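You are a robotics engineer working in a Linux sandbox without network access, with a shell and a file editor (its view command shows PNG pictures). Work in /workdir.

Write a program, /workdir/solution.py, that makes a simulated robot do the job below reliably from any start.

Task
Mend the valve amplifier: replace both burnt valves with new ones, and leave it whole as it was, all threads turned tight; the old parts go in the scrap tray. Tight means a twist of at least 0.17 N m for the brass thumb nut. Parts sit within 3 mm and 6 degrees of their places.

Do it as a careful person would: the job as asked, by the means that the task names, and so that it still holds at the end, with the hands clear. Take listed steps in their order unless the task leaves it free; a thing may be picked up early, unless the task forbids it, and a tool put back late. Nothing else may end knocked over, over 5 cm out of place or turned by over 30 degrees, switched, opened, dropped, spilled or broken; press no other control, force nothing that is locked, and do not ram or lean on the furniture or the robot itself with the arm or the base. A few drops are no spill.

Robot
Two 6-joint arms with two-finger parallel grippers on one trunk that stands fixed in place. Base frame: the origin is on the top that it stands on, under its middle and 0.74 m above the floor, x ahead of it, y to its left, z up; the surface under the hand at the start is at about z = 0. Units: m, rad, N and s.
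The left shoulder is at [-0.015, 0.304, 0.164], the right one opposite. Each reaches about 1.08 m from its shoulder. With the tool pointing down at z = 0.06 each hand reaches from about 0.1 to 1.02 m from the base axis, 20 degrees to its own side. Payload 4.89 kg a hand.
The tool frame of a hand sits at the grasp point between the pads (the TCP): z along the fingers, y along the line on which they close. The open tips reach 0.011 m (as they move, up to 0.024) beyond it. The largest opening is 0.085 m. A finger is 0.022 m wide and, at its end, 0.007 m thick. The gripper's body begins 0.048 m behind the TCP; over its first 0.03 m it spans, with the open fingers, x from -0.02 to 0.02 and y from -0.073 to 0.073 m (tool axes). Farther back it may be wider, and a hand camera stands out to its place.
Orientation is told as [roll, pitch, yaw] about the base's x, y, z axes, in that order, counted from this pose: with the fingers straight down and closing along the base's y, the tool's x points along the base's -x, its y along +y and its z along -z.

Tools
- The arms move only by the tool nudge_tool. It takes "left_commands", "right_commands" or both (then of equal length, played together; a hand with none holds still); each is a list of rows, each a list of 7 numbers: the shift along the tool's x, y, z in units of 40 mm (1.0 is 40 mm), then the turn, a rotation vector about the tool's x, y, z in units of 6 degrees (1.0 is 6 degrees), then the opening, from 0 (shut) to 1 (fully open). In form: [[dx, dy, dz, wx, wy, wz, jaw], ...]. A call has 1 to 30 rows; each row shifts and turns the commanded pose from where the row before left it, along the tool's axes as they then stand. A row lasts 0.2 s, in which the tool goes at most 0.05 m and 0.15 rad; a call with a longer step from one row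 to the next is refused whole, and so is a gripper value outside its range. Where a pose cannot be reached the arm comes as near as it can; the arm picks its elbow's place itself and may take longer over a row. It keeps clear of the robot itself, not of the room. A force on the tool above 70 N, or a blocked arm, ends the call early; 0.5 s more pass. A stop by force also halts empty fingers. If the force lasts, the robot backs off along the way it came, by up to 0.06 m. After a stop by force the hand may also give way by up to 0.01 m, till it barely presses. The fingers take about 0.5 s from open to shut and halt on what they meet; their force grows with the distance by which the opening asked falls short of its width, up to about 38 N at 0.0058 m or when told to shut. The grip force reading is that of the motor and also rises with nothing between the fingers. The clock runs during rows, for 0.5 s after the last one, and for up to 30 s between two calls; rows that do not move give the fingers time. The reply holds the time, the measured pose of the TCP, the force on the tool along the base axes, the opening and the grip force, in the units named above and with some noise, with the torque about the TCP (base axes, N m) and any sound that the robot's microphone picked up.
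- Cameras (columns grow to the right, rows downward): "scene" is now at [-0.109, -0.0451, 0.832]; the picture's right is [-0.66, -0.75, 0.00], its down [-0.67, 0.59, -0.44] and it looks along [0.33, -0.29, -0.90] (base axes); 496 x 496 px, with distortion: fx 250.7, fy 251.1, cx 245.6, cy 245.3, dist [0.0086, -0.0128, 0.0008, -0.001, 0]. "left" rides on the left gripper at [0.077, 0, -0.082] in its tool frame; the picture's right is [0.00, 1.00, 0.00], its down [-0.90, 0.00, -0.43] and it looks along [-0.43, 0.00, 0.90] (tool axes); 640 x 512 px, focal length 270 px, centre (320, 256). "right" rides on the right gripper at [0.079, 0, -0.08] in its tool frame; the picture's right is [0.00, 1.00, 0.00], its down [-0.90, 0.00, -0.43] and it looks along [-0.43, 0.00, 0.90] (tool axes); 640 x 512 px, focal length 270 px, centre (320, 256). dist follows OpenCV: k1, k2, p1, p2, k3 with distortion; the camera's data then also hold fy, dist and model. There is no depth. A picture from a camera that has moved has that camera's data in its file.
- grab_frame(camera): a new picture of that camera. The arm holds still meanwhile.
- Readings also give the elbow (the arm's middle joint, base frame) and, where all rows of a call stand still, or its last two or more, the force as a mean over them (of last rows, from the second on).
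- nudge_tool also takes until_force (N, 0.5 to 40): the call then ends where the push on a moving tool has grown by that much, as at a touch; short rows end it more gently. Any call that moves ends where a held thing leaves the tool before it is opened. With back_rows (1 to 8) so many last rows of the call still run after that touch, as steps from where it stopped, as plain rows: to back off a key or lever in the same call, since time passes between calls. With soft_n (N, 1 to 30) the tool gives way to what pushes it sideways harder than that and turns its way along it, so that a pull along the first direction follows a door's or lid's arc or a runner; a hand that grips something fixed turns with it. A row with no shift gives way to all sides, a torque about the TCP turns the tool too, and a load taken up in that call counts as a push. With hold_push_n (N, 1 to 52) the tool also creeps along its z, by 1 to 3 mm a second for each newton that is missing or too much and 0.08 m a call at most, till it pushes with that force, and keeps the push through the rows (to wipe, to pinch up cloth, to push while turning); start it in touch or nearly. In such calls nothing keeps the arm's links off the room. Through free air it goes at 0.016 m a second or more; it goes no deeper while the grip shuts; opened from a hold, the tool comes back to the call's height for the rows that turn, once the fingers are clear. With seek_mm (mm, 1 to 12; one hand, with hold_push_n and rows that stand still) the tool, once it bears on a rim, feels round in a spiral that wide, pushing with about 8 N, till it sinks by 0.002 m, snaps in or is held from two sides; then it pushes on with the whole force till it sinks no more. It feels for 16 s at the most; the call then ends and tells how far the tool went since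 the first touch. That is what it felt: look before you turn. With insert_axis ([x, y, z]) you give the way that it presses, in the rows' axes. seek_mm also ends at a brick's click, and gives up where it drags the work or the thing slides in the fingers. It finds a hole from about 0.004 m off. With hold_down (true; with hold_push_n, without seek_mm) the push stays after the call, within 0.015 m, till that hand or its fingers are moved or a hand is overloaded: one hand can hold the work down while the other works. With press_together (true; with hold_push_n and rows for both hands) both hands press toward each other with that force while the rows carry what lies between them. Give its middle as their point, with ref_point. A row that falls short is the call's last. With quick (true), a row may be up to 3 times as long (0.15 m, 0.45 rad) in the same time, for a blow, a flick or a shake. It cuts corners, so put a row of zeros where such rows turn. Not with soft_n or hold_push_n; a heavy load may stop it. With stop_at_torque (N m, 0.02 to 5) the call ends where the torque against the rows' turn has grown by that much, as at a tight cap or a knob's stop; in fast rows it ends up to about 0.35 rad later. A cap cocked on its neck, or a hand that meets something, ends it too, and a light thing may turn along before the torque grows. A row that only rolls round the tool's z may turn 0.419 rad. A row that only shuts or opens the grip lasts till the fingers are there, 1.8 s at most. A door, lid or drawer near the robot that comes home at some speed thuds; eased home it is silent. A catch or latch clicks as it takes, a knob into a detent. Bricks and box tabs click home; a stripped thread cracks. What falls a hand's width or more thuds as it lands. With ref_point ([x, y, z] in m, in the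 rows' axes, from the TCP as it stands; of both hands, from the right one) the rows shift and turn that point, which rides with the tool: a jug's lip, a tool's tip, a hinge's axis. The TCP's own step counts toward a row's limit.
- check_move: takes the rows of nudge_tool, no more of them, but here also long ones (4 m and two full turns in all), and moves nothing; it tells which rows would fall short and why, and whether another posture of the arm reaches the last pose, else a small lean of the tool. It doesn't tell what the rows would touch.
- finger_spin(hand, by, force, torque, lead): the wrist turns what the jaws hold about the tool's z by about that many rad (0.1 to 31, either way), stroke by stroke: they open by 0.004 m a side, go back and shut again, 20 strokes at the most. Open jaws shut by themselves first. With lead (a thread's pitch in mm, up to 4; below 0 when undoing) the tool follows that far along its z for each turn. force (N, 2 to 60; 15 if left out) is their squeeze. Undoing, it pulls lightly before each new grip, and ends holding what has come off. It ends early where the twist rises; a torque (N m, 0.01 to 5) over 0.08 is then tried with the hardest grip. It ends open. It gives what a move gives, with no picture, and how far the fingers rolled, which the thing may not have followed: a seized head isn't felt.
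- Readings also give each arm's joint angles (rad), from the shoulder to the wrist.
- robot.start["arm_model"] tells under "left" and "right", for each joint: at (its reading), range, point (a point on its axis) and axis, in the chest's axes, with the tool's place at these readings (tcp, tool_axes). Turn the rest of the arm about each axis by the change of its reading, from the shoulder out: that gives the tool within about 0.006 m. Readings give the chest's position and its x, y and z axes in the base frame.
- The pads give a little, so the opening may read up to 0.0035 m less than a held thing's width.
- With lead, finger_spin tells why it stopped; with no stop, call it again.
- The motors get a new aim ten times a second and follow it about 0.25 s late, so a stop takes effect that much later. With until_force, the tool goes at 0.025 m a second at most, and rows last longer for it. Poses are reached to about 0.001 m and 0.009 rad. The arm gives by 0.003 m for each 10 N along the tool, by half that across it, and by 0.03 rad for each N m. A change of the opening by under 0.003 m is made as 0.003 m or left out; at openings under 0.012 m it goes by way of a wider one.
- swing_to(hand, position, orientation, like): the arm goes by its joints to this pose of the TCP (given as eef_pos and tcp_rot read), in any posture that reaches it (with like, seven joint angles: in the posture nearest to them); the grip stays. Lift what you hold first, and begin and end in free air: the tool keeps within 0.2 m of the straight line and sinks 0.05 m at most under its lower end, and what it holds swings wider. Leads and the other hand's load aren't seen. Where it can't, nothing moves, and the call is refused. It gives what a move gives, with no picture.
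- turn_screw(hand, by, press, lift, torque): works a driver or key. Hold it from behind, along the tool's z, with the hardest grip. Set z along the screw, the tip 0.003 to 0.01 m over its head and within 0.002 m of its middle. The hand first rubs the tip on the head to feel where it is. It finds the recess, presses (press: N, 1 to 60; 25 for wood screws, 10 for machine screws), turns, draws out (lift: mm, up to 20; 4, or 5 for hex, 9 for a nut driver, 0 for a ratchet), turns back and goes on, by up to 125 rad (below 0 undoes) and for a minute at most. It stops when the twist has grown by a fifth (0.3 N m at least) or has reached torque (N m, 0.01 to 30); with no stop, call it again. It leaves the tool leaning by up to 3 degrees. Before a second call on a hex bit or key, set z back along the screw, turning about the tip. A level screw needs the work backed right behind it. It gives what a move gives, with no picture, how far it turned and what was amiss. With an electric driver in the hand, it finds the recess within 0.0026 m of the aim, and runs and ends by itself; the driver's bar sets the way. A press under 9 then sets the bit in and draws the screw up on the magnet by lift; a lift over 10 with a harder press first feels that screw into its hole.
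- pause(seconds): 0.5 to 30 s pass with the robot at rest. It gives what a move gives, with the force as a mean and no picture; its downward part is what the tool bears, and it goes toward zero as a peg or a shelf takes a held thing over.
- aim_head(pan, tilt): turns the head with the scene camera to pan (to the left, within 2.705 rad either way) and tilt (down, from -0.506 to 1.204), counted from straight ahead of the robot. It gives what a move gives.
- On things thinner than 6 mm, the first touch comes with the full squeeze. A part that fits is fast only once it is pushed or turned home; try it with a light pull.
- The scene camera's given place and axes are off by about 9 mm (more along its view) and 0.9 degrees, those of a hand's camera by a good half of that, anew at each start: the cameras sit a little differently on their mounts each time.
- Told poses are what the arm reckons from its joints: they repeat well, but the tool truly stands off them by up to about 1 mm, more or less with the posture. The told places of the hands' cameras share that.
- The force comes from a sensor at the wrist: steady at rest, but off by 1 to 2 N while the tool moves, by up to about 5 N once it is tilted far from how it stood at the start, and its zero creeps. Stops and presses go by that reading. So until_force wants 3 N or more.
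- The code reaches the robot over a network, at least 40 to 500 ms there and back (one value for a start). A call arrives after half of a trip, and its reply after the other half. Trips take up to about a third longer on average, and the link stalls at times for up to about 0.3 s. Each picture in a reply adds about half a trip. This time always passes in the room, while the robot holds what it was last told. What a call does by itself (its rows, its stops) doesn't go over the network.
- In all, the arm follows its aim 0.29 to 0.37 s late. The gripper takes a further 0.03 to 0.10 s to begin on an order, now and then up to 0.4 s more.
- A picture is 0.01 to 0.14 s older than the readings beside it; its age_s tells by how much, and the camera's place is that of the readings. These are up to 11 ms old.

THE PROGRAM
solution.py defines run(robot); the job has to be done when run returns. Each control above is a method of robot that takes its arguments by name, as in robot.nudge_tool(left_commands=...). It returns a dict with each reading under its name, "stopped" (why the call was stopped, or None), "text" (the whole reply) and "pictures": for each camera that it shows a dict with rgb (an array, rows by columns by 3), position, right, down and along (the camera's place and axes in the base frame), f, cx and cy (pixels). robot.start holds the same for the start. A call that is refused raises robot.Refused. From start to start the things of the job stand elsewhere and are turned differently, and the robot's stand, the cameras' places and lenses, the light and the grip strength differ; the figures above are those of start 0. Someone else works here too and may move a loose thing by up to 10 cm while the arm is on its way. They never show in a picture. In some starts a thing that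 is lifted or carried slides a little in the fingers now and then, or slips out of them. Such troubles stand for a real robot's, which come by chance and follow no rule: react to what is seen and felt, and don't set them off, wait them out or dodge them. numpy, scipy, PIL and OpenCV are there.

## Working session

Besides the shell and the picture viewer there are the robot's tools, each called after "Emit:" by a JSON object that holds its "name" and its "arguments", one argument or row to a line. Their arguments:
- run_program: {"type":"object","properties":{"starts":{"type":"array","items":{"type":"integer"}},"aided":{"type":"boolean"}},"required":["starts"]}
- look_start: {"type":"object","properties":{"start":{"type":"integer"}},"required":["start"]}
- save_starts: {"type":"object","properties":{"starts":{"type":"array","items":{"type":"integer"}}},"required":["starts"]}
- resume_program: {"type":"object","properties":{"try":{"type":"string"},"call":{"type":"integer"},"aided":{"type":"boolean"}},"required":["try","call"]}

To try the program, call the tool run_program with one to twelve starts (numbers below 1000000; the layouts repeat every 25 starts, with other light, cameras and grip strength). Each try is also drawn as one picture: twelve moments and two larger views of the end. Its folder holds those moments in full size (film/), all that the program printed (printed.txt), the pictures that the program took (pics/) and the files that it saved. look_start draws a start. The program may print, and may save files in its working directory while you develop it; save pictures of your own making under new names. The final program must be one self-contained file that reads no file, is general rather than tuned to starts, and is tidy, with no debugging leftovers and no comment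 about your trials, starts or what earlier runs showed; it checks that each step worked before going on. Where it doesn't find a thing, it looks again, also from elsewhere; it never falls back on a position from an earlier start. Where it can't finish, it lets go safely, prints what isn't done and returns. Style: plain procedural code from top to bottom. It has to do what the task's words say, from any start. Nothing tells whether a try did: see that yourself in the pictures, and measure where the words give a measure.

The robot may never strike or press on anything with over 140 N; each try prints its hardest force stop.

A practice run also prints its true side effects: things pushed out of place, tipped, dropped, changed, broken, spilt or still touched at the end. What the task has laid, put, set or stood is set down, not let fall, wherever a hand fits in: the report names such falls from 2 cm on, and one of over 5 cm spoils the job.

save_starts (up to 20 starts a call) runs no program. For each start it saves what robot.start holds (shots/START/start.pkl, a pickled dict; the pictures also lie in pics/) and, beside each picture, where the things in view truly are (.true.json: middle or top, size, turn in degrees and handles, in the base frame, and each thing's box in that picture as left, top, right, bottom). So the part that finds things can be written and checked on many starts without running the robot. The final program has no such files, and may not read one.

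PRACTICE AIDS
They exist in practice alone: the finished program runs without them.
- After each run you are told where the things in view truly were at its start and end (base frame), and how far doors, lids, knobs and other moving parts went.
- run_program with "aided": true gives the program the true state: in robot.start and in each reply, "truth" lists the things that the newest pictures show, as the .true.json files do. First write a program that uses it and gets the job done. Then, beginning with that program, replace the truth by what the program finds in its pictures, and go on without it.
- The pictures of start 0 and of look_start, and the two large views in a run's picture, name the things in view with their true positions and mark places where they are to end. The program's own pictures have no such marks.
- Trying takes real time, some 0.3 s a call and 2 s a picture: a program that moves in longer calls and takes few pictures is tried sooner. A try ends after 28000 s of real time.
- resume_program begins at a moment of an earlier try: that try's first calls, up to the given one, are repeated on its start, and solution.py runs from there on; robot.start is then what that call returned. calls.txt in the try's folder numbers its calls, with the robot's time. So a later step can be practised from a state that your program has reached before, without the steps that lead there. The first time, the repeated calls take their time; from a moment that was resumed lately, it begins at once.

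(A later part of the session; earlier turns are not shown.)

View /workdir/tmp/s220.png

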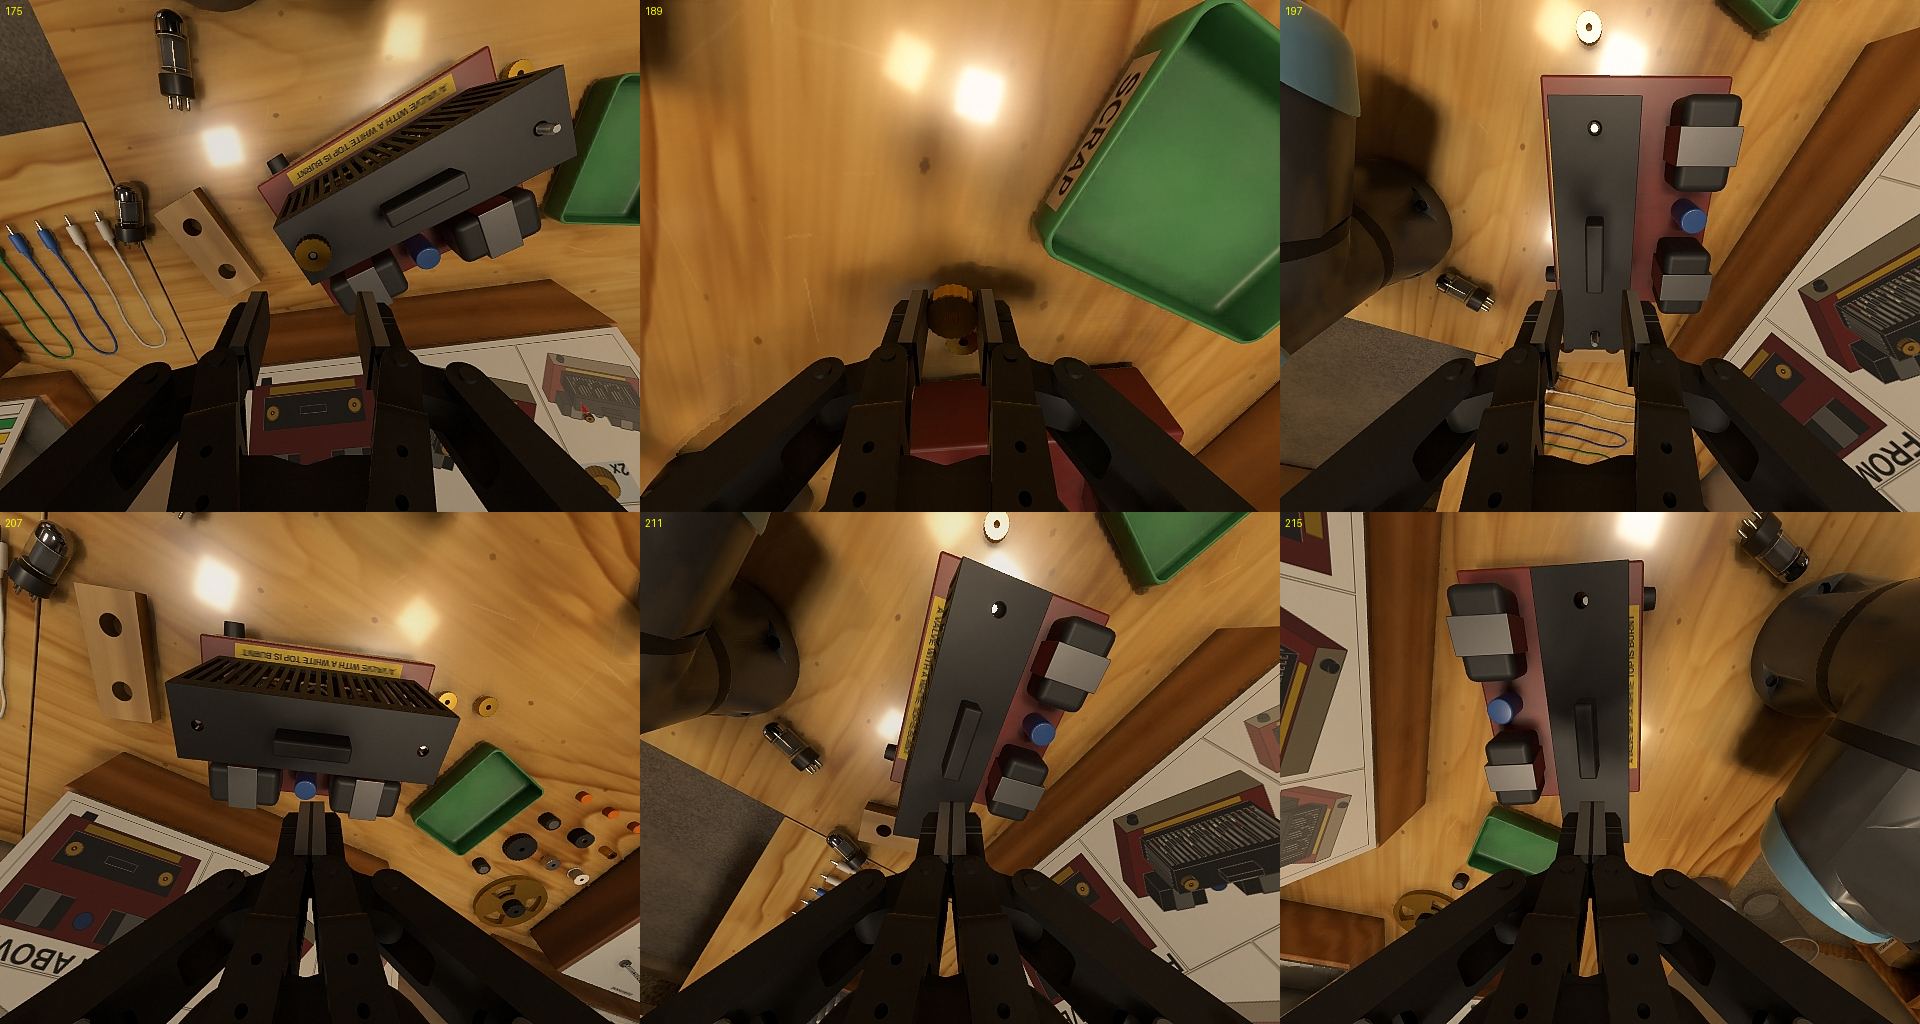

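View /workdir/tmp/s214.png

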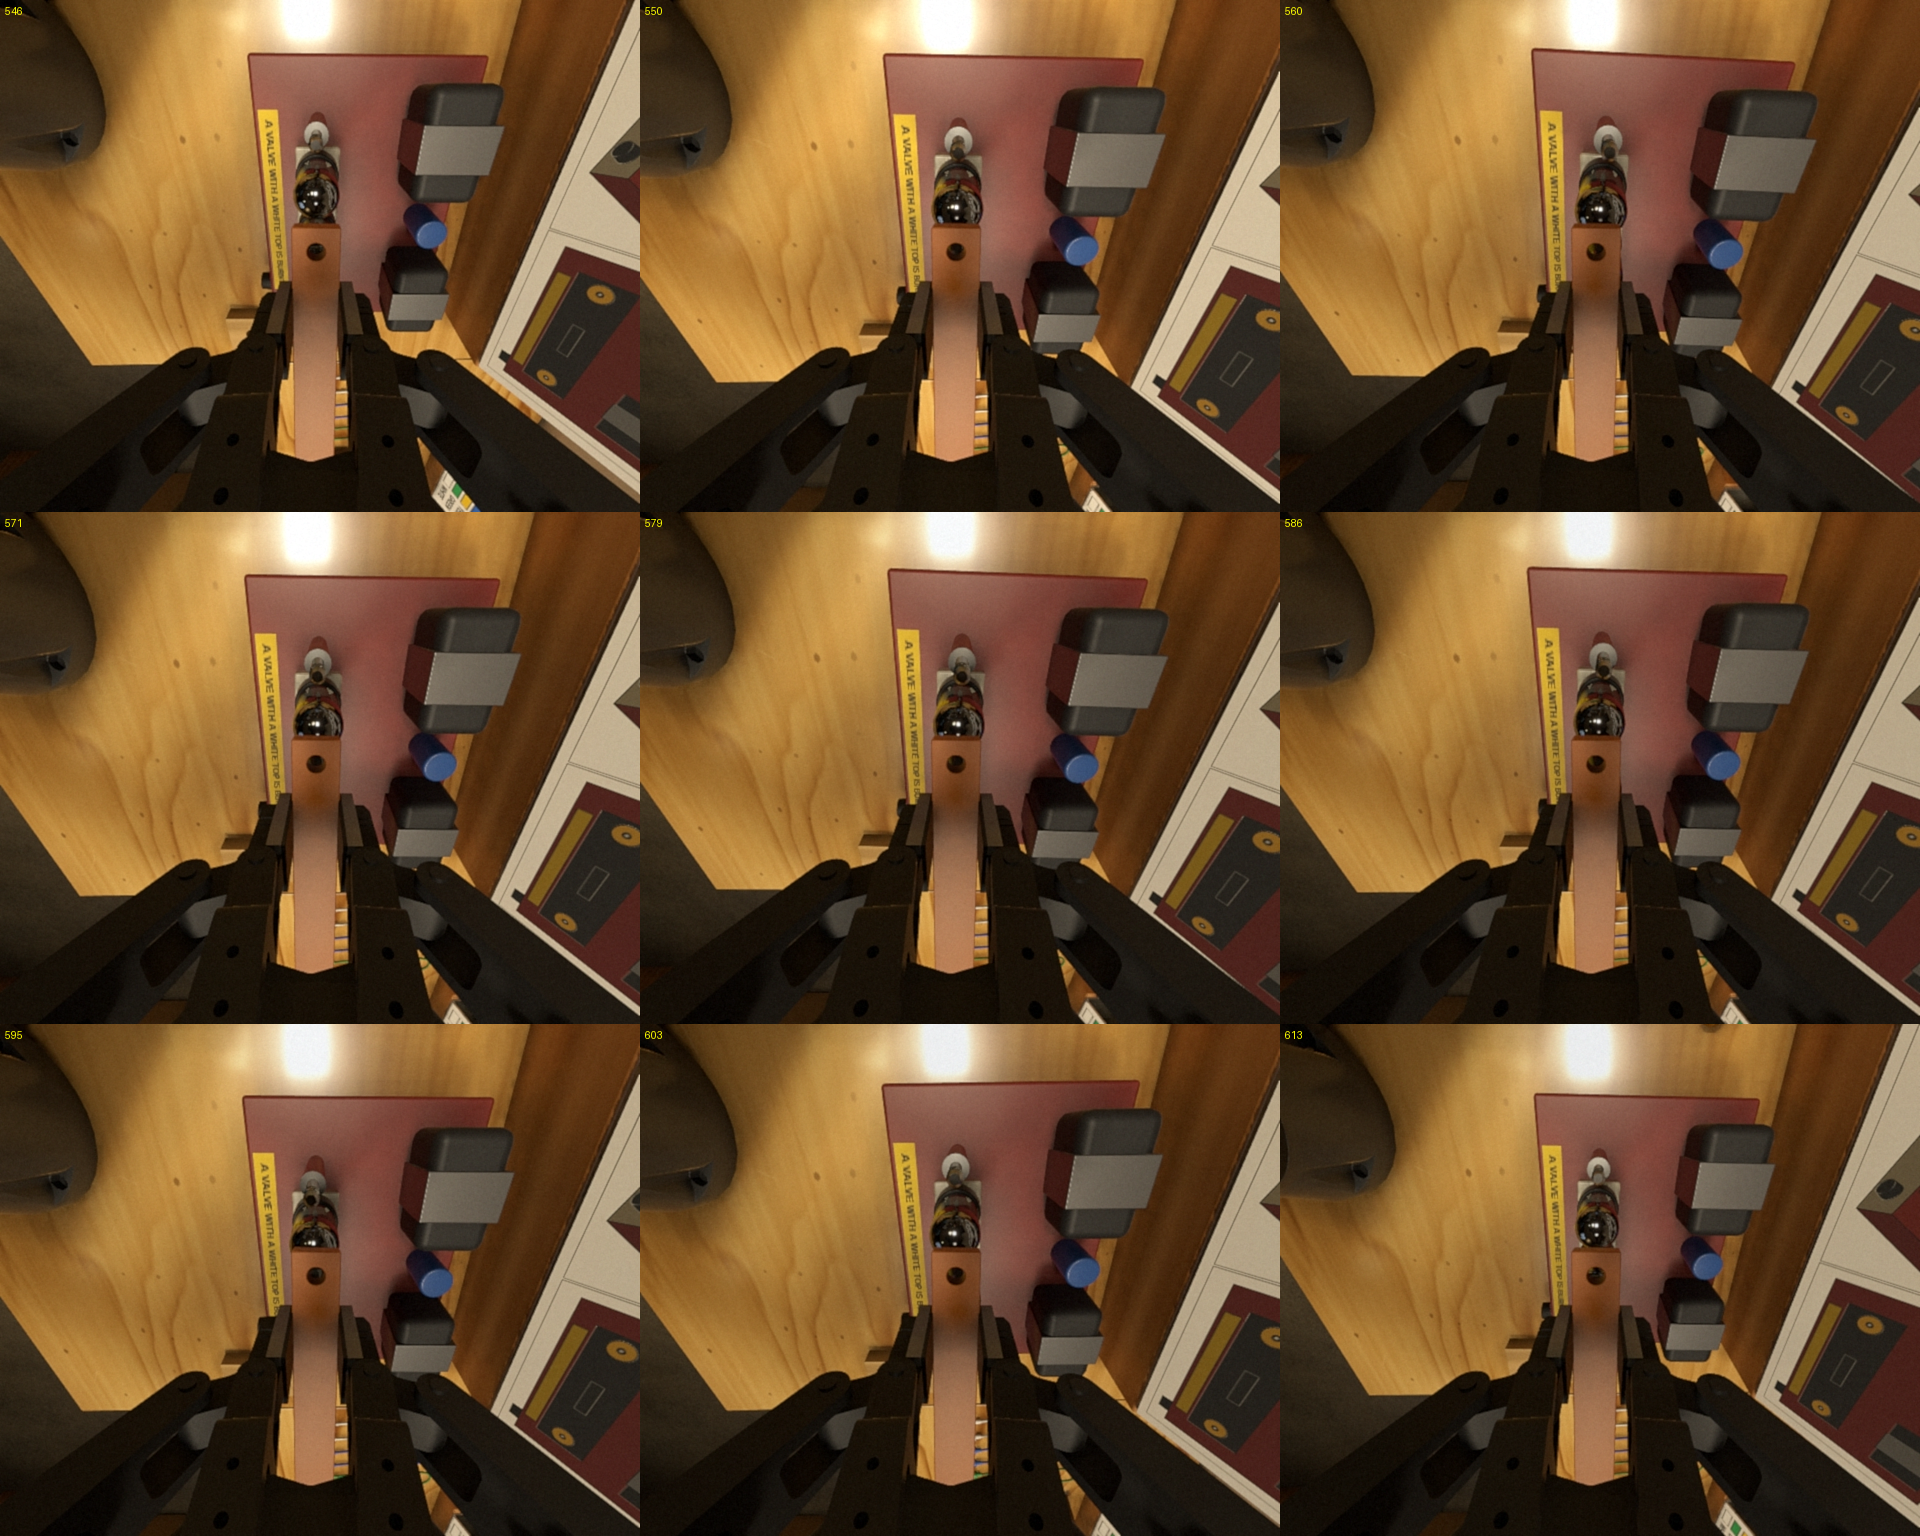

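```bash
cd /workdir && python - <<'E'
from PIL import Image, ImageDraw
def sheet(run,ids,out,cols=3,w=640,h=512):
    rows=(len(ids)+cols-1)//cols
    S=Image.new('RGB',(cols*w,rows*h))
    for i,n in enumerate(ids):
        im=Image.open(f'runs/{run}/pics/{n:03d}_right.png').convert('RGB').resize((w,h)); ImageDraw.Draw(im).text((5,5),str(n),fill='yellow'); S.paste(im,((i%cols)*w,(i//cols)*h))
    S.save(out)
sheet('063_start214',[154,163,167,177,184,189,200,427,436,444,454,462],'tmp/s214.png',4,480,384)
E
cat src/d_see.py
```

```text
# ---------------------------------------------------------------- seeing

def view_of(picture, on_hand):
    """A picture with its camera's frame, how far away the right arm is in it, and a mask of the rest."""
    axes = Rotation.from_matrix(np.column_stack([picture["right"], picture["down"], picture["along"]]))
    rgb = np.float32(picture["rgb"])
    view = {"told": frame(picture["position"], axes.as_matrix()), "on_hand": on_hand, "tool": measured(), "rgb": rgb,
            "open": np.ones(rgb.shape[:2], np.float32), "dist": picture.get("dist"),
            "focus": np.array([picture["f"], picture.get("fy", picture["f"])]),
            "middle": np.array([picture["cx"], picture["cy"]]) - 0.5}
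    tools, links, radii, _ = arm_balls(np.delete(reading("joint angles"), 2))
    hand = hand_balls(float(reading("finger_gap")))[10:]
    centres = np.vstack([links[0, :40], apply(tools[0], hand[:, :3])]) - camera_of(view)[:3, 3]
    radii = np.r_[radii[:40] - 0.005, hand[:, 3] + 0.002]
    depth = rays_of(view) @ centres.T
    inside = radii ** 2 + depth ** 2 - np.sum(centres ** 2, 1)
    depth = np.where((depth > 0) & (inside > 0), depth - np.sqrt(np.abs(inside)), 9).min(2)
    view["depth"] = cv2.resize(np.float32(depth), rgb.shape[1::-1], interpolation=cv2.INTER_NEAREST)
    return masked(view, depth < 9)


def camera_of(view, fix=None):
    return view["told"] @ (STATE["fix"] if fix is None else fix) if view["on_hand"] else view["told"]


def rays_of(view):
    """Directions of sight on a coarse grid over the picture."""
    rows, columns = view["open"].shape
    rays = np.dstack(np.meshgrid(np.arange(1.5, columns, 4), np.arange(1.5, rows, 4)))
    rays = np.dstack([(rays - view["middle"]) / view["focus"], np.ones(rays.shape[:2])])
    return rays / np.linalg.norm(rays, axis=2, keepdims=True) @ camera_of(view)[:3, :3].T


def masked(view, hidden):
    shown = cv2.resize(np.float32(~hidden), view["open"].shape[::-1], interpolation=cv2.INTER_NEAREST)
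    return {**view, "open": view["open"] * shown}


def without(view, things, level=0.0):
    """The view with these things masked out, where they stand above this height."""
    eye, rays = camera_of(view)[:3, 3], rays_of(view)
    far = eye + rays * ((eye[2] - level - 0.004 * (level > 0.002)) / np.maximum(-rays[..., 2:], 0.1))
    for place, boxes in things:
        view = masked(view, behind(eye, far, place, [bounds + [[-0.003], [0.003]] for bounds in boxes]))
    return view


def project(view, points, fix=None):
    local = apply(inverse(camera_of(view, fix)), points)
    ray = local[..., :2] / np.maximum(local[..., 2:], 1e-3)
    if view["dist"] is not None:
        square = np.minimum(np.sum(ray ** 2, -1, keepdims=True), 3)
        ray = ray * (1 + view["dist"][0] * square + view["dist"][1] * square ** 2)
    return ray * view["focus"] + view["middle"]


def sample(image, pixels):
    """The image at these pixels; 0 outside."""
    flat_list = np.float32(pixels).reshape(-1, 2)
    padded = np.pad(flat_list, ((0, -len(flat_list) % 1024), (0, 0))).reshape(-1, 1024, 2)
    values = cv2.remap(image, padded, None, cv2.INTER_LINEAR)
    return values.reshape(-1, *image.shape[2:])[:len(flat_list)].reshape(pixels.shape[:-1] + image.shape[2:])


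def behind(eye, points, place, boxes):
    """Which of the points a thing's boxes hide from an eye."""
    start, ends = apply(inverse(place), eye), apply(inverse(place), points)
    way = ends - start + 1e-9
    hidden = np.zeros(points.shape[:-1], bool)
    for low, high in boxes:
        a, b = (low + 0.0005 - start) / way, (high - 0.0005 - start) / way
        hidden |= np.maximum(np.minimum(a, b).max(-1), 0) < np.minimum(np.maximum(a, b).min(-1), 1)
    return hidden


def in_sight(view, points, things):
    eye = camera_of(view)[:3, 3]
    seen = sample(view["depth"], project(view, points)) > np.linalg.norm(points - eye, axis=-1) + 0.02
    for place, boxes in things:
        seen &= ~behind(eye, points, place, boxes)
    return seen


def patch(x, y, z, colour):
    """Rows (x, y, z, r, g, b) of a colour pattern."""
    return [(a, b, z, *colour) for a in np.atleast_1d(x) for b in np.atleast_1d(y)]


def shades(rgb, colours):
    """Lab values for matching with these colours, without glare; where they are equally red, without shadow too."""
    if np.ptp(colours[:, 0]) == 0:
        rgb = np.minimum(rgb * colours[0, 0] / np.maximum(rgb[..., :1], 30), 255)
    return cv2.cvtColor(np.float32(np.minimum(rgb, colours.max(0)) / 255), cv2.COLOR_RGB2Lab)


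def likeness(view, pattern, spots):
    """How well the picture matches a pattern laid at each (x, y, yaw), from -1 to 1."""
    pattern = np.array(pattern)
    ground = spots[:, :1] + 1j * spots[:, 1:2] + np.exp(1j * spots[:, 2:]) * (pattern[:, 0] + 1j * pattern[:, 1])
    pixels = project(view, np.dstack([ground.real, ground.imag, 0 * ground.real + pattern[:, 2]]))
    weight = np.float32(sample(view["open"], pixels) > 0.99)[..., None]
    count = weight.sum(1, keepdims=True) + 1e-6
    labs = [shades(rgb, pattern[:, 3:]) for rgb in (sample(view["rgb"], pixels), pattern[None, :, 3:])]
    seen, wanted = [weight * (lab - (weight * lab).sum(1, keepdims=True) / count) for lab in labs]
    shared, mine, theirs = [np.sum(a * b, (1, 2)) for a, b in ((seen, wanted), (seen, seen), (wanted, wanted))]
    strength = np.sqrt(np.maximum(mine, 0.5 * theirs) * theirs) + 1e-6
    return shared / strength * np.minimum(count.ravel() / len(pattern) + 0.2, 1)


def search(view, pattern, area, step, yaws, wanted=1):
    """The best matches of a pattern within area (x0, x1, y0, y1), as (likeness, frame)."""
    spots = np.array(np.meshgrid(np.arange(*area[:2], step), np.arange(*area[2:], step), yaws)).reshape(3, -1).T
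    spots = spots[sample(view["open"], project(view, spots * [1, 1, 0] + UP * pattern[0][2])) > 0]
    if not len(spots):
        return []
    scores = np.concatenate([likeness(view, pattern, part) for part in np.array_split(spots, len(spots) // 8000 + 1)])
    steps = np.array([step, step, np.ptp(yaws) / len(yaws)])
    around = np.array(np.meshgrid(*[np.linspace(-1, 1, 5)] * 3)).reshape(3, -1).T * steps
    matches = []
    for _ in range(wanted + 2):
        spot = spots[scores.argmax()]
        scores[np.linalg.norm(spots[:, :2] - spot[:2], axis=1) < 0.025] = -1
        for scale in (0.8, 0.4, 0.2):
            near = likeness(view, pattern, spot + around * scale)
            spot = spot + around[near.argmax()] * scale
        if all(np.linalg.norm(place[:2, 3] - spot[:2]) > 0.025 for _, place in matches):
            matches.append((near.max(), flat(spot[0], spot[1], 0, spot[2])))
    return sorted(matches, key=lambda match: -match[0])[:wanted]


def edge(start, end, count, contrast):
    """Rows (point, direction, colour step from its right side to its left) along a straight edge."""
    points = np.linspace(start, end, count + 2)[1:-1]
    return np.hstack([points, np.tile([*np.subtract(end, start), *contrast], (count, 1))])


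def rectangle(x0, x1, y0, y1, z, contrast, spacing=0.005):
    ends = np.array([[x0, y0, z], [x1, y0, z], [x1, y1, z], [x0, y1, z], [x0, y0, z]])
    return np.vstack([edge(a, b, int(np.linalg.norm(b - a) / spacing), contrast) for a, b in zip(ends, ends[1:])])


def circle(x, y, z, radius, contrast, count=24):
    angle = np.arange(count) * 2 * np.pi / count
    spokes = np.c_[np.cos(angle), np.sin(angle), 0 * angle]
    return np.hstack([[x, y, z] + radius * spokes, np.cross(UP, spokes), np.tile(contrast, (count, 1))])


def ring(x, y, z, radius, colour, count):
    return [(*row[:3], *colour) for row in circle(x, y, z, radius, colour, count)]


def edges_at(place, edges):
    return np.hstack([apply(place, edges[:, :3]), edges[:, 3:6] @ place[:3, :3].T, edges[:, 6:]])


def normals(view, place, edges, fix=None):
    """The pixels of edges, and the directions across them."""
    pixels = project(view, apply(place, edges[:, :3]), fix)
    along = project(view, apply(place, edges[:, :3] + 1e-4 * edges[:, 3:6]), fix) - pixels
    return pixels, along[:, ::-1] * [1, -1] / (np.linalg.norm(along, axis=1, keepdims=True) + 1e-12)


def contrast_of(steps, edges):
    """How much of these colour steps, given per edge, is of the sort that the edge has."""
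    size = np.linalg.norm(edges[:, 6:9], axis=1, keepdims=True)
    shared = np.einsum("ijk,ik->ij", steps, edges[:, 6:9]) / (size + 1e-9)
    return np.where(size > 0, shared, np.linalg.norm(steps, axis=2))


def find_edges(view, place, edges, reach, fix):
    """For each model edge: the pixel where the picture has it, its normal and its strength."""
    pixels, normal = normals(view, place, edges, fix)
    offsets = np.arange(-reach - 1.5, reach + 1.6, 0.5)
    line = pixels[:, None] + normal[:, None] * offsets[:, None]
    colours = sum(sample(view["rgb"], line + side * normal[:, None, ::-1] * [-1, 1]) for side in (-1.2, 0, 1.2)) / 3
    slope = contrast_of(colours[:, 4:] - colours[:, :-4], edges)
    offsets = offsets[2:-2]
    peak = (np.sqrt(np.maximum(slope, 0)) * np.exp(-0.5 * (offsets / reach) ** 2))[:, 1:-1].argmax(1) + 1
    rows = np.arange(len(edges))
    for _ in range(2):
        peak = np.clip(peak + np.argmax([slope[rows, peak + side] for side in (-1, 0, 1)], 0) - 1, 1, len(offsets) - 2)
    a, b, c = (slope[rows, peak + side] for side in (-1, 0, 1))
    offset = offsets[peak] + 0.25 * np.clip((a - c) / np.minimum(a - 2 * b + c, -1e-6), -1, 1)
    return pixels + normal * offset[:, None], normal, np.where((b >= a) & (b >= c), b, 0)


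def visible_edges(view, model, place, fix=None):
    edges = model["edges"](apply(inverse(place), camera_of(view, fix)[:3, 3]))
    return edges[in_sight(view, apply(place, edges[:, :3]), [(place, model["boxes"]), *model["others"]])]


def moved(place, model, by):
    return place @ model["pivot"] @ frame(by[:3], by[3:6]) @ inverse(model["pivot"])


def scan(views, model, place, spans):
    """Try all shifts and turns up to spans; returns how well the best one fits the pictures, and that one."""
    changes = np.array(list(product(*[np.linspace(-span, span, 15 if span else 1) for span in spans])))
    places = np.array([moved(place, model, by) for by in changes])
    scores, count = 0, 0
    for view in views:
        edges = visible_edges(view, model, place)
        if len(edges) >= 10:
            pixels = project(view, edges[:, :3] @ places[:, :3, :3].transpose(0, 2, 1) + places[:, None, :3, 3])
            across = 2.2 * normals(view, place, edges)[1]
            steps = sample(view["rgb"], pixels + across) - sample(view["rgb"], pixels - across)
            scores, count = scores + np.tanh(contrast_of(steps.swapaxes(0, 1), edges) / 50).sum(0), count + len(edges)
    if count < 10 * len(views):
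        return 0.0, np.zeros(6)
    best = np.argmax(scores / count - 0.03 * np.sum((changes / np.maximum(spans, 1e-9)) ** 2, axis=1))
    return scores[best] / count, changes[best]


def fit(views, model, place, freedom, first=np.zeros(6), reaches=(4, 3, 3, 2, 2), calibrate=False):
    """Move a thing's frame, from a first change on, till its edges lie on those in the pictures.

    freedom is how far it may be off along and about the axes of the model's pivot. With calibrate,
    the hand camera's mounting is fitted too. Returns the frame and the share of the visible edges
    that were found where they belong.
    """
    scale = np.r_[freedom, np.array([0.005, 0.005, 0.005, 0.01, 0.01, 0.01]) * calibrate]
    free = np.flatnonzero(scale)
    change = np.r_[first, np.zeros(6)]

    def frames(values):
        return moved(place, model, values), STATE["fix"] @ frame(values[6:9], values[9:])

    def misses(values):
        now, fix = frames(values)
        return np.concatenate([np.sum((project(view, apply(now, points), fix) - pixels) * normal, 1)
                               for view, points, pixels, normal, _ in found])

    for reach in reaches:
        now, fix = frames(change)
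        seen = [(view, visible_edges(view, model, now, fix)) for view in views]
        found = [(view, edges[:, :3], *find_edges(view, now, edges, reach, fix)) for view, edges in seen if len(edges)]
        if not found:
            return place, 0.0
        trust = np.clip((np.concatenate([item[4] for item in found]) - 5) / 20, 0, 1)
        for _ in range(3):
            miss = misses(change)
            slopes = np.array([misses(change + 1e-3 * scale * np.eye(12)[i]) - miss for i in free]).T * 1e3
            weighted = slopes.T * trust / (1 + (miss / max(0.25 * reach, 0.8)) ** 2)
            change[free] -= scale[free] * np.linalg.solve(weighted @ slopes + np.eye(len(free)),
                                                          weighted @ miss + change[free] / scale[free])
    miss = misses(change)
    now, STATE["fix"] = frames(change)
    return now, np.sum((np.abs(miss) < 1.3) & (trust > 0.1)) / max(len(trust), 20)


GRID = np.dstack(np.meshgrid(np.arange(-0.1, 0.6, 0.004), np.arange(-1.2, 0.5, 0.004), 0.0))


def bare_wood(view):
    """For each cell of the bench: how near a view shows it, whether as plain wood, whether with a lead or the like."""
    rgb = cv2.GaussianBlur(view["rgb"], (0, 0), 1.0) + 1
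    red, green, blue = rgb.transpose(2, 0, 1)
    warm = (red > 1.15 * green) & (green > 1.4 * blue) & (red > 110)
    usual = np.median(rgb[warm], axis=0) if warm.any() else np.array(WOOD)
    tint = green / red - usual[1] / usual[0]
    glare = (red > 0.95 * usual[0]) & (tint > 0)
    wood = glare | (red > 0.42 * usual[0]) & (np.abs(tint) < 0.1) & (blue / red < usual[2] / usual[0] + 0.17)
    steep = cv2.morphologyEx(np.log(green), cv2.MORPH_GRADIENT, np.ones((3, 3))) > 0.22
    slim = cv2.morphologyEx((green + blue) / red, cv2.MORPH_TOPHAT, np.ones((13, 13))) > 0.2
    pixels = project(view, GRID)
    shown = sample(view["open"], pixels) > 0.99
    nearness = shown / np.linalg.norm(GRID - camera_of(view)[:3, 3], axis=2)
    return nearness, shown * sample(np.float32(wood & ~steep), pixels), shown * sample(np.float32(slim), pixels)


def map_bench(views):
    """Note how far each cell of the bench is from odds and ends, and from anything not seen to be free."""
    nearness, wood, slim = np.stack([bare_wood(without(view, THINGS.values())) for view in views], axis=1)
    slim = np.take_along_axis(slim, nearness.argmax(0)[None], 0)[0] > 0.5
    wood = np.sum(wood * nearness ** 3, 0) > 0.35 * np.sum(nearness ** 3, 0)
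    wood = (cv2.medianBlur(np.uint8(wood), 3) > 0) & ~slim | STATE["vacated"]
    known = np.zeros_like(wood)
    for place, boxes in THINGS.values():
        known |= box_distance(GRID + 0.003 * UP, place, boxes) < 0.03
    STATE["clutter"], STATE["unsure"] = distances(wood | known), distances(wood)


def distances(free):
    return cv2.distanceTransform(np.uint8(free), cv2.DIST_L2, 5) * 0.004


def note_vacated(place, boxes):
    """The bench is free where a thing has been taken away."""
    STATE["vacated"] |= box_distance(GRID + 0.01 * UP, place, boxes) < 0.012
    for name in ("clutter", "unsure"):
        STATE[name] = distances((STATE[name] > 0) | STATE["vacated"])


def bench_distance(name, points):
    return sample(STATE[name], (points[..., :2] - GRID[0, 0, :2]) / 0.004)
```

View /workdir/tmp/s214.png

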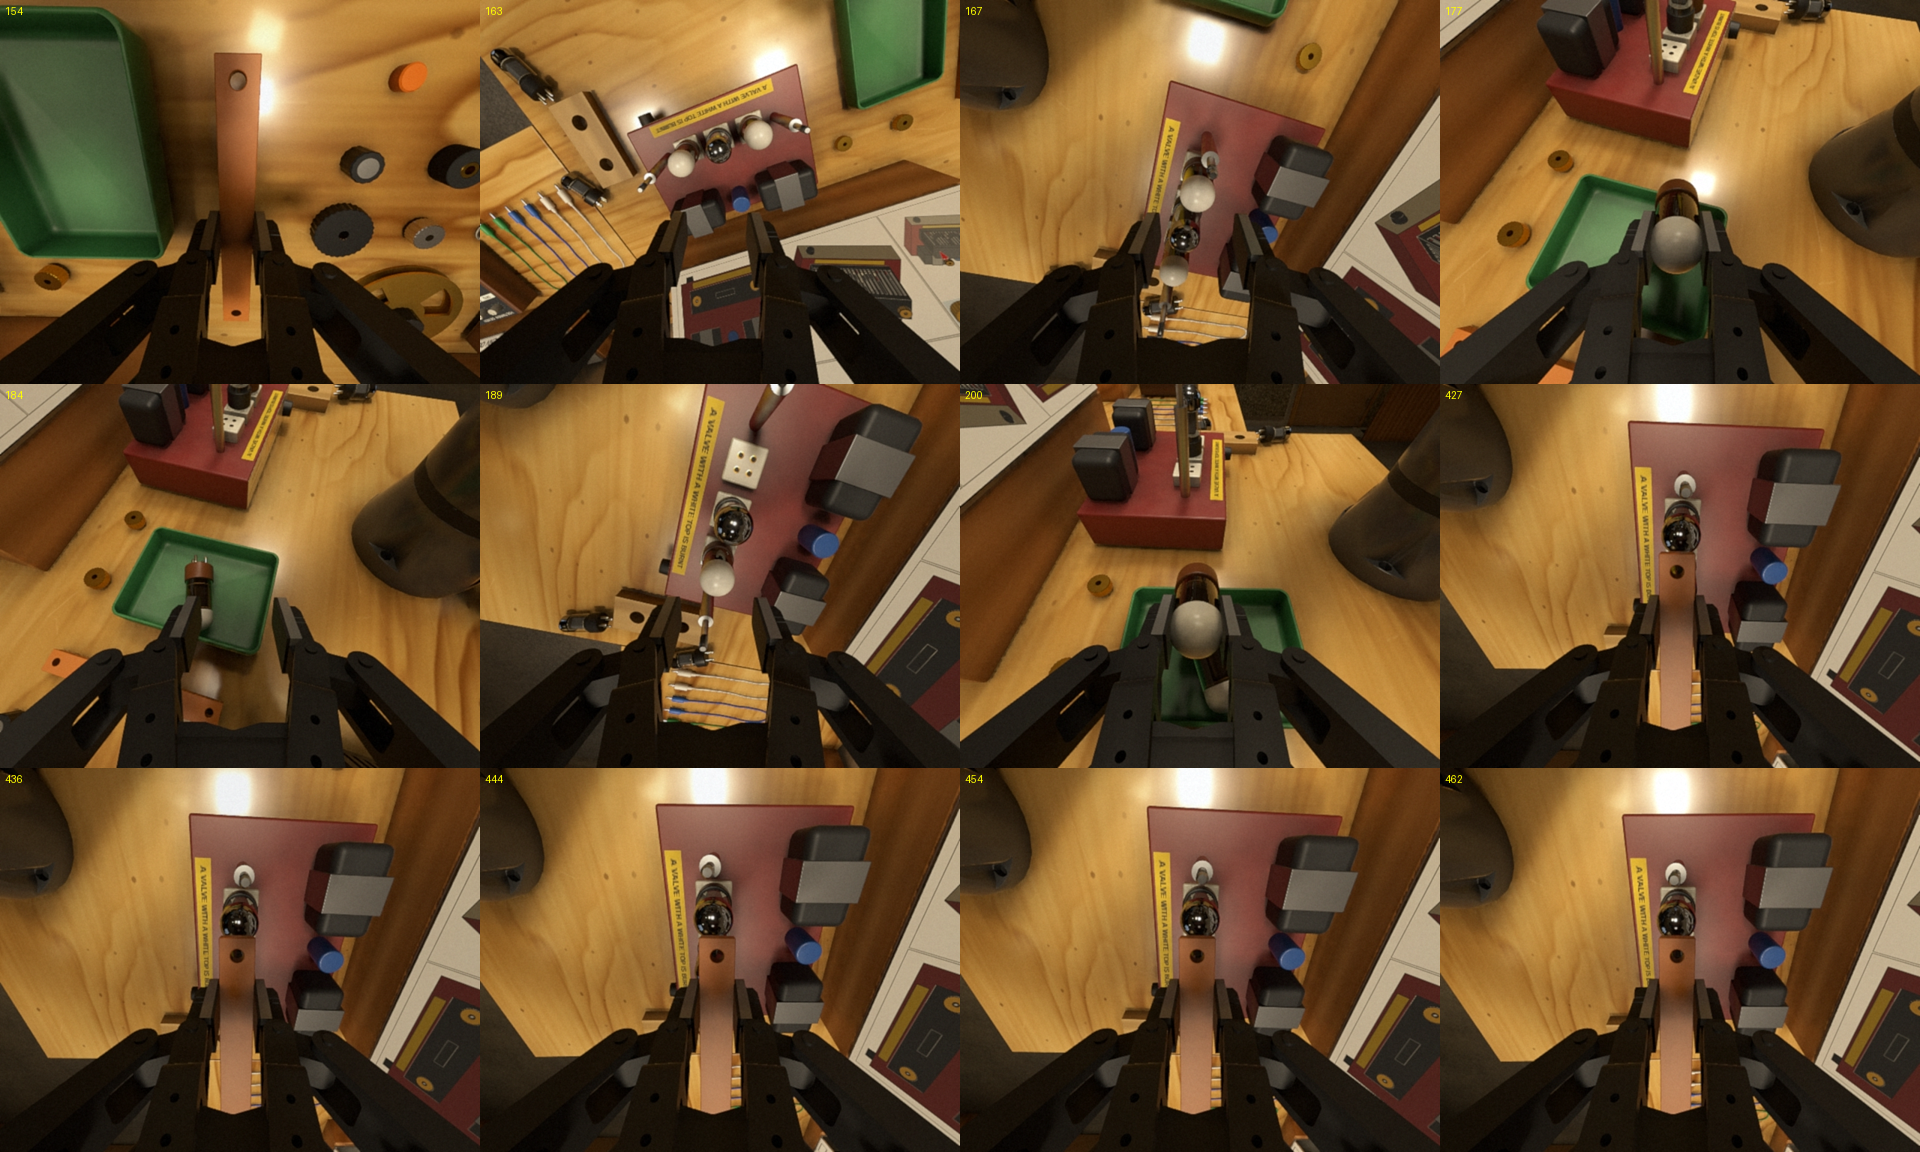

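```bash
cd /workdir && cat > tmp/sheet.py <<'E'
import sys
from PIL import Image, ImageDraw
def sheet(run,ids,out,cols=3,w=640,h=512):
    rows=(len(ids)+cols-1)//cols
    S=Image.new('RGB',(cols*w,rows*h))
    for i,n in enumerate(ids):
        im=Image.open(f'runs/{run}/pics/{n:03d}_right.png').convert('RGB').resize((w,h)); ImageDraw.Draw(im).text((5,5),str(n),fill='yellow'); S.paste(im,((i%cols)*w,(i//cols)*h))
    S.save(out)
if __name__=='__main__': sheet(sys.argv[1],[int(a) for a in sys.argv[2:]],'tmp/sheet.png')
E
python tmp/sheet.py 063_start214 375 383 390 404 408 416; for n in 390 404 408 416 427; do cat runs/063_start214/pics/${n}_right.json; echo; done; grep -n grab runs/063_start214/calls.txt | sed -n '48,58p'; cat src/b_arm.py src/c_move.py | grep -n "^def "
```

```text
{"position": [0.3274, -0.4422, 0.2596], "right": [0.9996, -0.0301, 0.0012], "down": [-0.0257, -0.8326, 0.5533], "along": [-0.0156, -0.5531, -0.833], "f": 270.4, "cx": 320.0, "cy": 256.0, "age_s": 0.053}
{"position": [0.3292, -0.4427, 0.29], "right": [0.9994, -0.0348, -0.0032], "down": [-0.0289, -0.8766, 0.4804], "along": [-0.0195, -0.48, -0.8771], "f": 270.4, "cx": 320.0, "cy": 256.0, "age_s": 0.047}
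{"position": [0.3288, -0.4433, 0.2696], "right": [0.9994, -0.0342, -0.002], "down": [-0.0293, -0.8847, 0.4653], "along": [-0.0177, -0.4649, -0.8852], "f": 270.4, "cx": 320.0, "cy": 256.0, "age_s": 0.045}
{"position": [0.3314, -0.444, 0.2659], "right": [0.9993, -0.0379, -0.0009], "down": [-0.0327, -0.8752, 0.4828], "along": [-0.0191, -0.4823, -0.8758], "f": 270.4, "cx": 320.0, "cy": 256.0, "age_s": 0.052}
{"position": [0.3259, -0.4394, 0.2652], "right": [0.9999, -0.0123, -0.0058], "down": [-0.0079, -0.8739, 0.486], "along": [-0.0109, -0.4859, -0.8739], "f": 270.4, "cx": 320.0, "cy": 256.0, "age_s": 0.029}
345:345 1044.0 s grab_frame
352:352 1064.6 s grab_frame
365:365 1099.1 s grab_frame
369:369 1104.2 s grab_frame
377:377 1133.0 s grab_frame
387:387 1163.9 s grab_frame
396:396 1193.8 s grab_frame
403:403 1221.6 s grab_frame
413:413 1252.3 s grab_frame
421:421 1281.2 s grab_frame
434:434 1315.5 s grab_frame
22:def skeleton(joints, side=1):
42:def joints_for(tool):
65:def swung(tool, by):
70:def tip_reach(gap):
75:def finger_parts(gap):
87:def hand_balls(gap):
98:def balls_of(boxes):
109:def arm_balls(joints):
132:def box_distance(points, place, boxes):
142:def room_distance(points, skip=()):
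151:def clearance(joints, gap, load=None, skip=(), low=False):
174:def joint_steps(a, b, step=0.035):
179:def find_path(start, goal, gap, load=None):
224:def measured(hand="right"):
230:def reading(name):
234:def rows_through(start, poses, gap):
243:def play(poses, gap=None, **options):
260:def line_to(goal, step=0.03, start=None):
267:def slide(goal, step=0.03, gap=None, **options):
272:def rise(height, step=0.03, **options):
276:def settle(goal):
286:def reach_in(goal):
293:def set_jaws(gap):
298:def frames_along(path, side=1):
309:def load_balls():
313:def robot_agrees(poses, gap):
319:def travel(goal, gap=None):
337:def take_working_posture(hand):
350:def room_at(tool, gap, skip=(), load=None):
359:def play_left(poses, gap):
374:def slide_left(goal, gap):
378:def swing_left(joints, gap):
```

View /workdir/tmp/sheet.png

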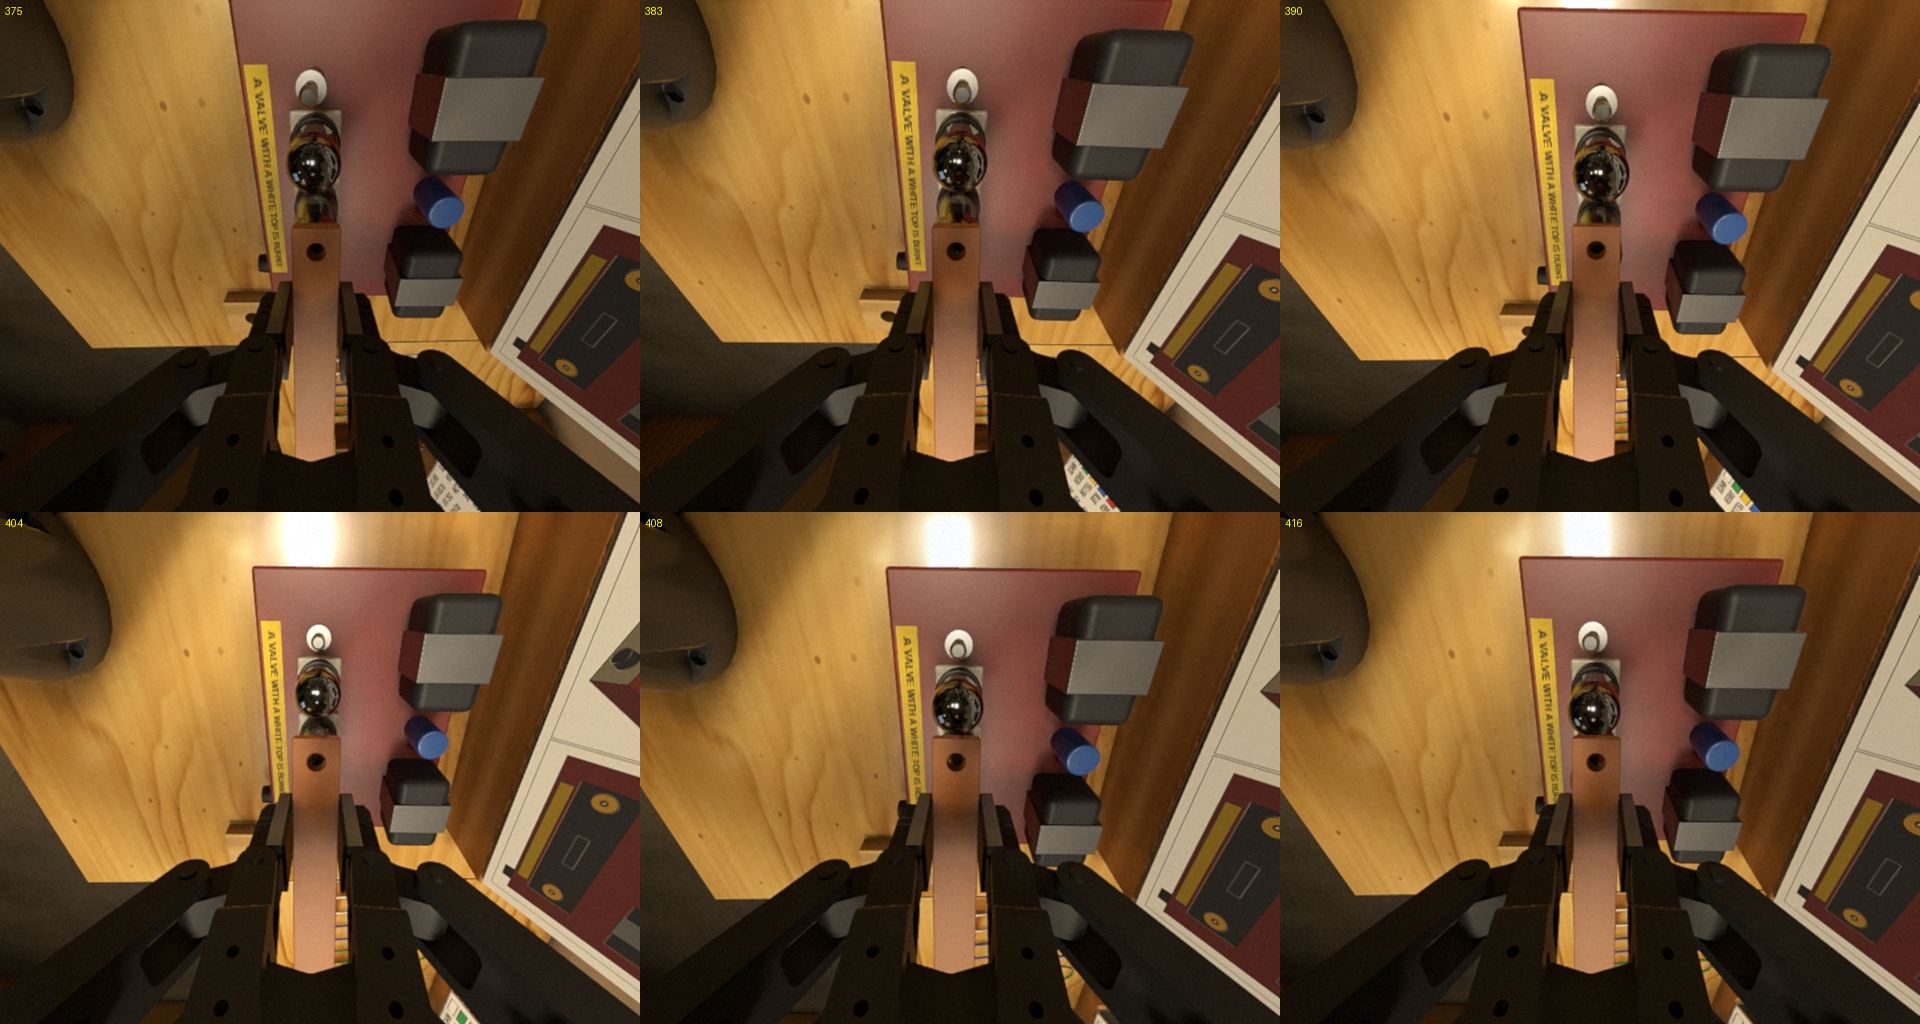

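```bash
cd /workdir && python tmp/sheet.py 063_start214 313 328 337 341 353 360; sed -n '300,332p' runs/063_start214/calls.txt | tr '\n' ';'; cat src/c_move.py
```

```text
300 956.4 s nudge_tool;301 956.7 s grab_frame;302 958.4 s nudge_tool;303 960.2 s nudge_tool;304 961.5 s nudge_tool;305 961.8 s grab_frame;306 963.3 s nudge_tool;307 964.4 s nudge_tool;308 965.5 s nudge_tool;309 966.6 s nudge_tool;310 967.6 s nudge_tool;311 970.1 s nudge_tool;312 976.1 s nudge_tool;313 977.2 s nudge_tool;314 978.9 s nudge_tool;315 980.2 s nudge_tool;316 980.5 s grab_frame;317 982.2 s nudge_tool;318 985.4 s nudge_tool;319 990.7 s nudge_tool;320 991.8 s nudge_tool;321 993.5 s nudge_tool;322 994.8 s nudge_tool;323 995.0 s grab_frame;324 996.8 s nudge_tool;325 997.9 s nudge_tool;326 1001.6 s nudge_tool;327 1007.5 s nudge_tool;328 1008.6 s nudge_tool;329 1010.5 s nudge_tool;330 1011.7 s nudge_tool;331 1012.0 s grab_frame;332 1013.8 s nudge_tool;# ---------------------------------------------------------------- moving

def measured(hand="right"):
    reply = STATE["reply"]
    turn = Rotation.from_euler("xyz", reply[hand + "_tcp_rot"]).as_matrix()
    return frame(reply[hand + "_eef_pos"], turn) @ DOWN


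def reading(name):
    return np.array(STATE["reply"]["right_" + name])


def rows_through(start, poses, gap):
    rows = []
    for pose in poses:
        step = inverse(start) @ pose
        rows.append([*(step[:3, 3] / 0.04), *(turn_of(step) / np.radians(6)), gap / 0.085])
        start = pose
    return np.array(rows).tolist()


def play(poses, gap=None, **options):
    """Take the right hand through these frames; returns why it stopped early, or None."""
    if gap is not None:
        STATE["gap"] = gap
    for first in range(0, len(poses), 30):
        part = poses[first:first + 30]
        reply = STATE["robot"].nudge_tool(right_commands=rows_through(STATE["tool"], part, STATE["gap"]), **options)
        STATE["reply"] = reply
        stopped = reply["stopped"] or ("out of reach" if "out of reach" in reply["text"] else None)
        if stopped or "hold_push_n" in options:
            STATE["tool"] = measured()
            return stopped
        pressed = np.linalg.norm(reading("contact_force")) > 7
        STATE["tool"] = between(part[-1], measured(), 0 if pressed else 0.5)
    return None


def line_to(goal, step=0.03, start=None):
    start = STATE["tool"] if start is None else start
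    distance, angle = apart(start, goal)
    count = int(max(distance / step, angle / 0.12)) + 1
    return [between(start, goal, (i + 1) / count) for i in range(count)]


def slide(goal, step=0.03, gap=None, **options):
    """Move in a straight line."""
    return play(line_to(goal, step), gap, **options)


def rise(height, step=0.03, **options):
    return slide(shifted(STATE["tool"], UP * height), step, **options)


def settle(goal):
    """Bring the tool to a frame close by, as exactly as it goes."""
    for _ in range(5):
        stopped = slide(goal, 0.005, until_force=6)
        STATE["tool"] = measured()
        distance, angle = apart(STATE["tool"], goal)
        if stopped or distance < 0.0007 and angle < 0.007:
            return


def reach_in(goal):
    """Move the open fingers along their length to a frame; False where something is in their way."""
    slide(backed(goal, apart(STATE["tool"], goal)[0] - 0.005))
    slide(goal, 0.005, until_force=6)
    return apart(measured(), goal)[0] < 0.005


def set_jaws(gap):
    play([STATE["tool"]], gap)
    return float(reading("finger_gap"))


def frames_along(path, side=1):
    """Tool frames along joint waypoints, spaced to fit into rows."""
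    fine = skeleton(np.vstack([joint_steps(a, b, 0.005) for a, b in zip(path, path[1:])]), side)[0]
    poses = [fine[0]]
    for pose in fine[1:-1]:
        distance, angle = apart(poses[-1], pose)
        if distance > 0.03 or angle > 0.11:
            poses.append(pose)
    return poses[1:] + [fine[-1]]


def load_balls():
    return None if STATE["held"] is None else STATE["held"]["balls"]


def robot_agrees(poses, gap):
    """Whether the robot itself finds these frames in reach."""
    rows = rows_through(STATE["tool"], poses[::-(len(poses) // 30 + 1)][::-1], gap)
    return "fall short" not in STATE["robot"].check_move(right_commands=rows)["text"]


def travel(goal, gap=None):
    """Go to a tool frame through free air. False, with nothing moved, where there is no way."""
    joints = joints_for(goal)
    gap = STATE["gap"] if gap is None else gap
    width = max(gap, float(reading("finger_gap")))
    if joints is None or clearance(joints, width, load_balls())[0] < 0.002:
        return False
    start = joints_for(STATE["tool"])
    start = np.delete(reading("joint angles"), 2) if start is None else start
    path = find_path(start, joints, width, load_balls())
    if path is None or not robot_agrees(frames_along(path), gap):
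        return False
    stopped = play(frames_along(path), gap)
    if stopped or apart(measured(), goal)[0] > 0.012:
        raise Trouble(f"a move through the air fell short ({stopped})")
    return True


def take_working_posture(hand):
    """An arm that leans backward over its foot stands up, turns round and leans forward."""
    heading = STATE["reply"][hand + "_joint angles"][0]
    if abs(heading) > 2:
        turning = [(angle, 0.9) for angle in np.linspace(heading, np.clip(heading, -1.55, 0.1), 3)]
        for angle, elbow in turning + [(turning[-1][0], 1.7)]:
            joints = [angle, -0.45, elbow, elbow - 0.45, np.pi / 2, angle]
            position = skeleton(joints, 1 if hand == "right" else -1)[0][0, :3, 3]
            STATE["reply"] = STATE["robot"].swing_to(hand=hand, position=position.tolist(), orientation=[0, 0, 0],
                                                     like=np.insert(joints, 2, 0).tolist())
        STATE["tool"] = measured()


def room_at(tool, gap, skip=(), load=None):
    """The least room that the hand has in coming to a frame along its fingers and leaving it upward."""
    poses = (tool, backed(tool, HOVER / 2), backed(tool, HOVER), shifted(tool, UP * HOVER))
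    joints = [joints_for(pose) for pose in poses]
    if any(q is None for q in joints) or np.ptp(joints, axis=0).max() > 1.2:
        return -1.0
    return clearance(np.array(joints), gap, load, skip, low=True).min()


def play_left(poses, gap):
    """Take the left hand through these frames, and note the room that its arm then takes."""
    for first in range(0, len(poses), 30):
        rows = rows_through(measured("left"), poses[first:first + 30], gap)
        STATE["reply"] = STATE["robot"].nudge_tool(left_commands=rows)
        if STATE["reply"]["stopped"]:
            break
    _, centres, radii, link = arm_balls(np.delete(STATE["reply"]["left_joint angles"], 2))
    low, high = [centres[0] * [1, -1, 1] + side * radii[:, None] for side in (-1, 1)]
    THINGS["left arm"] = (np.eye(4), [np.array([low[link == i].min(0), high[link == i].max(0)]) for i in range(1, 8)])
    THINGS["left hand"] = (measured("left"), HAND_BOXES)
    if STATE["reply"]["stopped"] or apart(measured("left"), poses[-1])[0] > 0.01:
        raise Trouble(f"the left arm fell short ({STATE['reply']['stopped']})")


def slide_left(goal, gap):
    play_left(line_to(goal, 0.02, measured("left")), gap)


def swing_left(joints, gap):
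    play_left(frames_along([np.delete(STATE["reply"]["left_joint angles"], 2), np.array(joints)], -1), gap)
```

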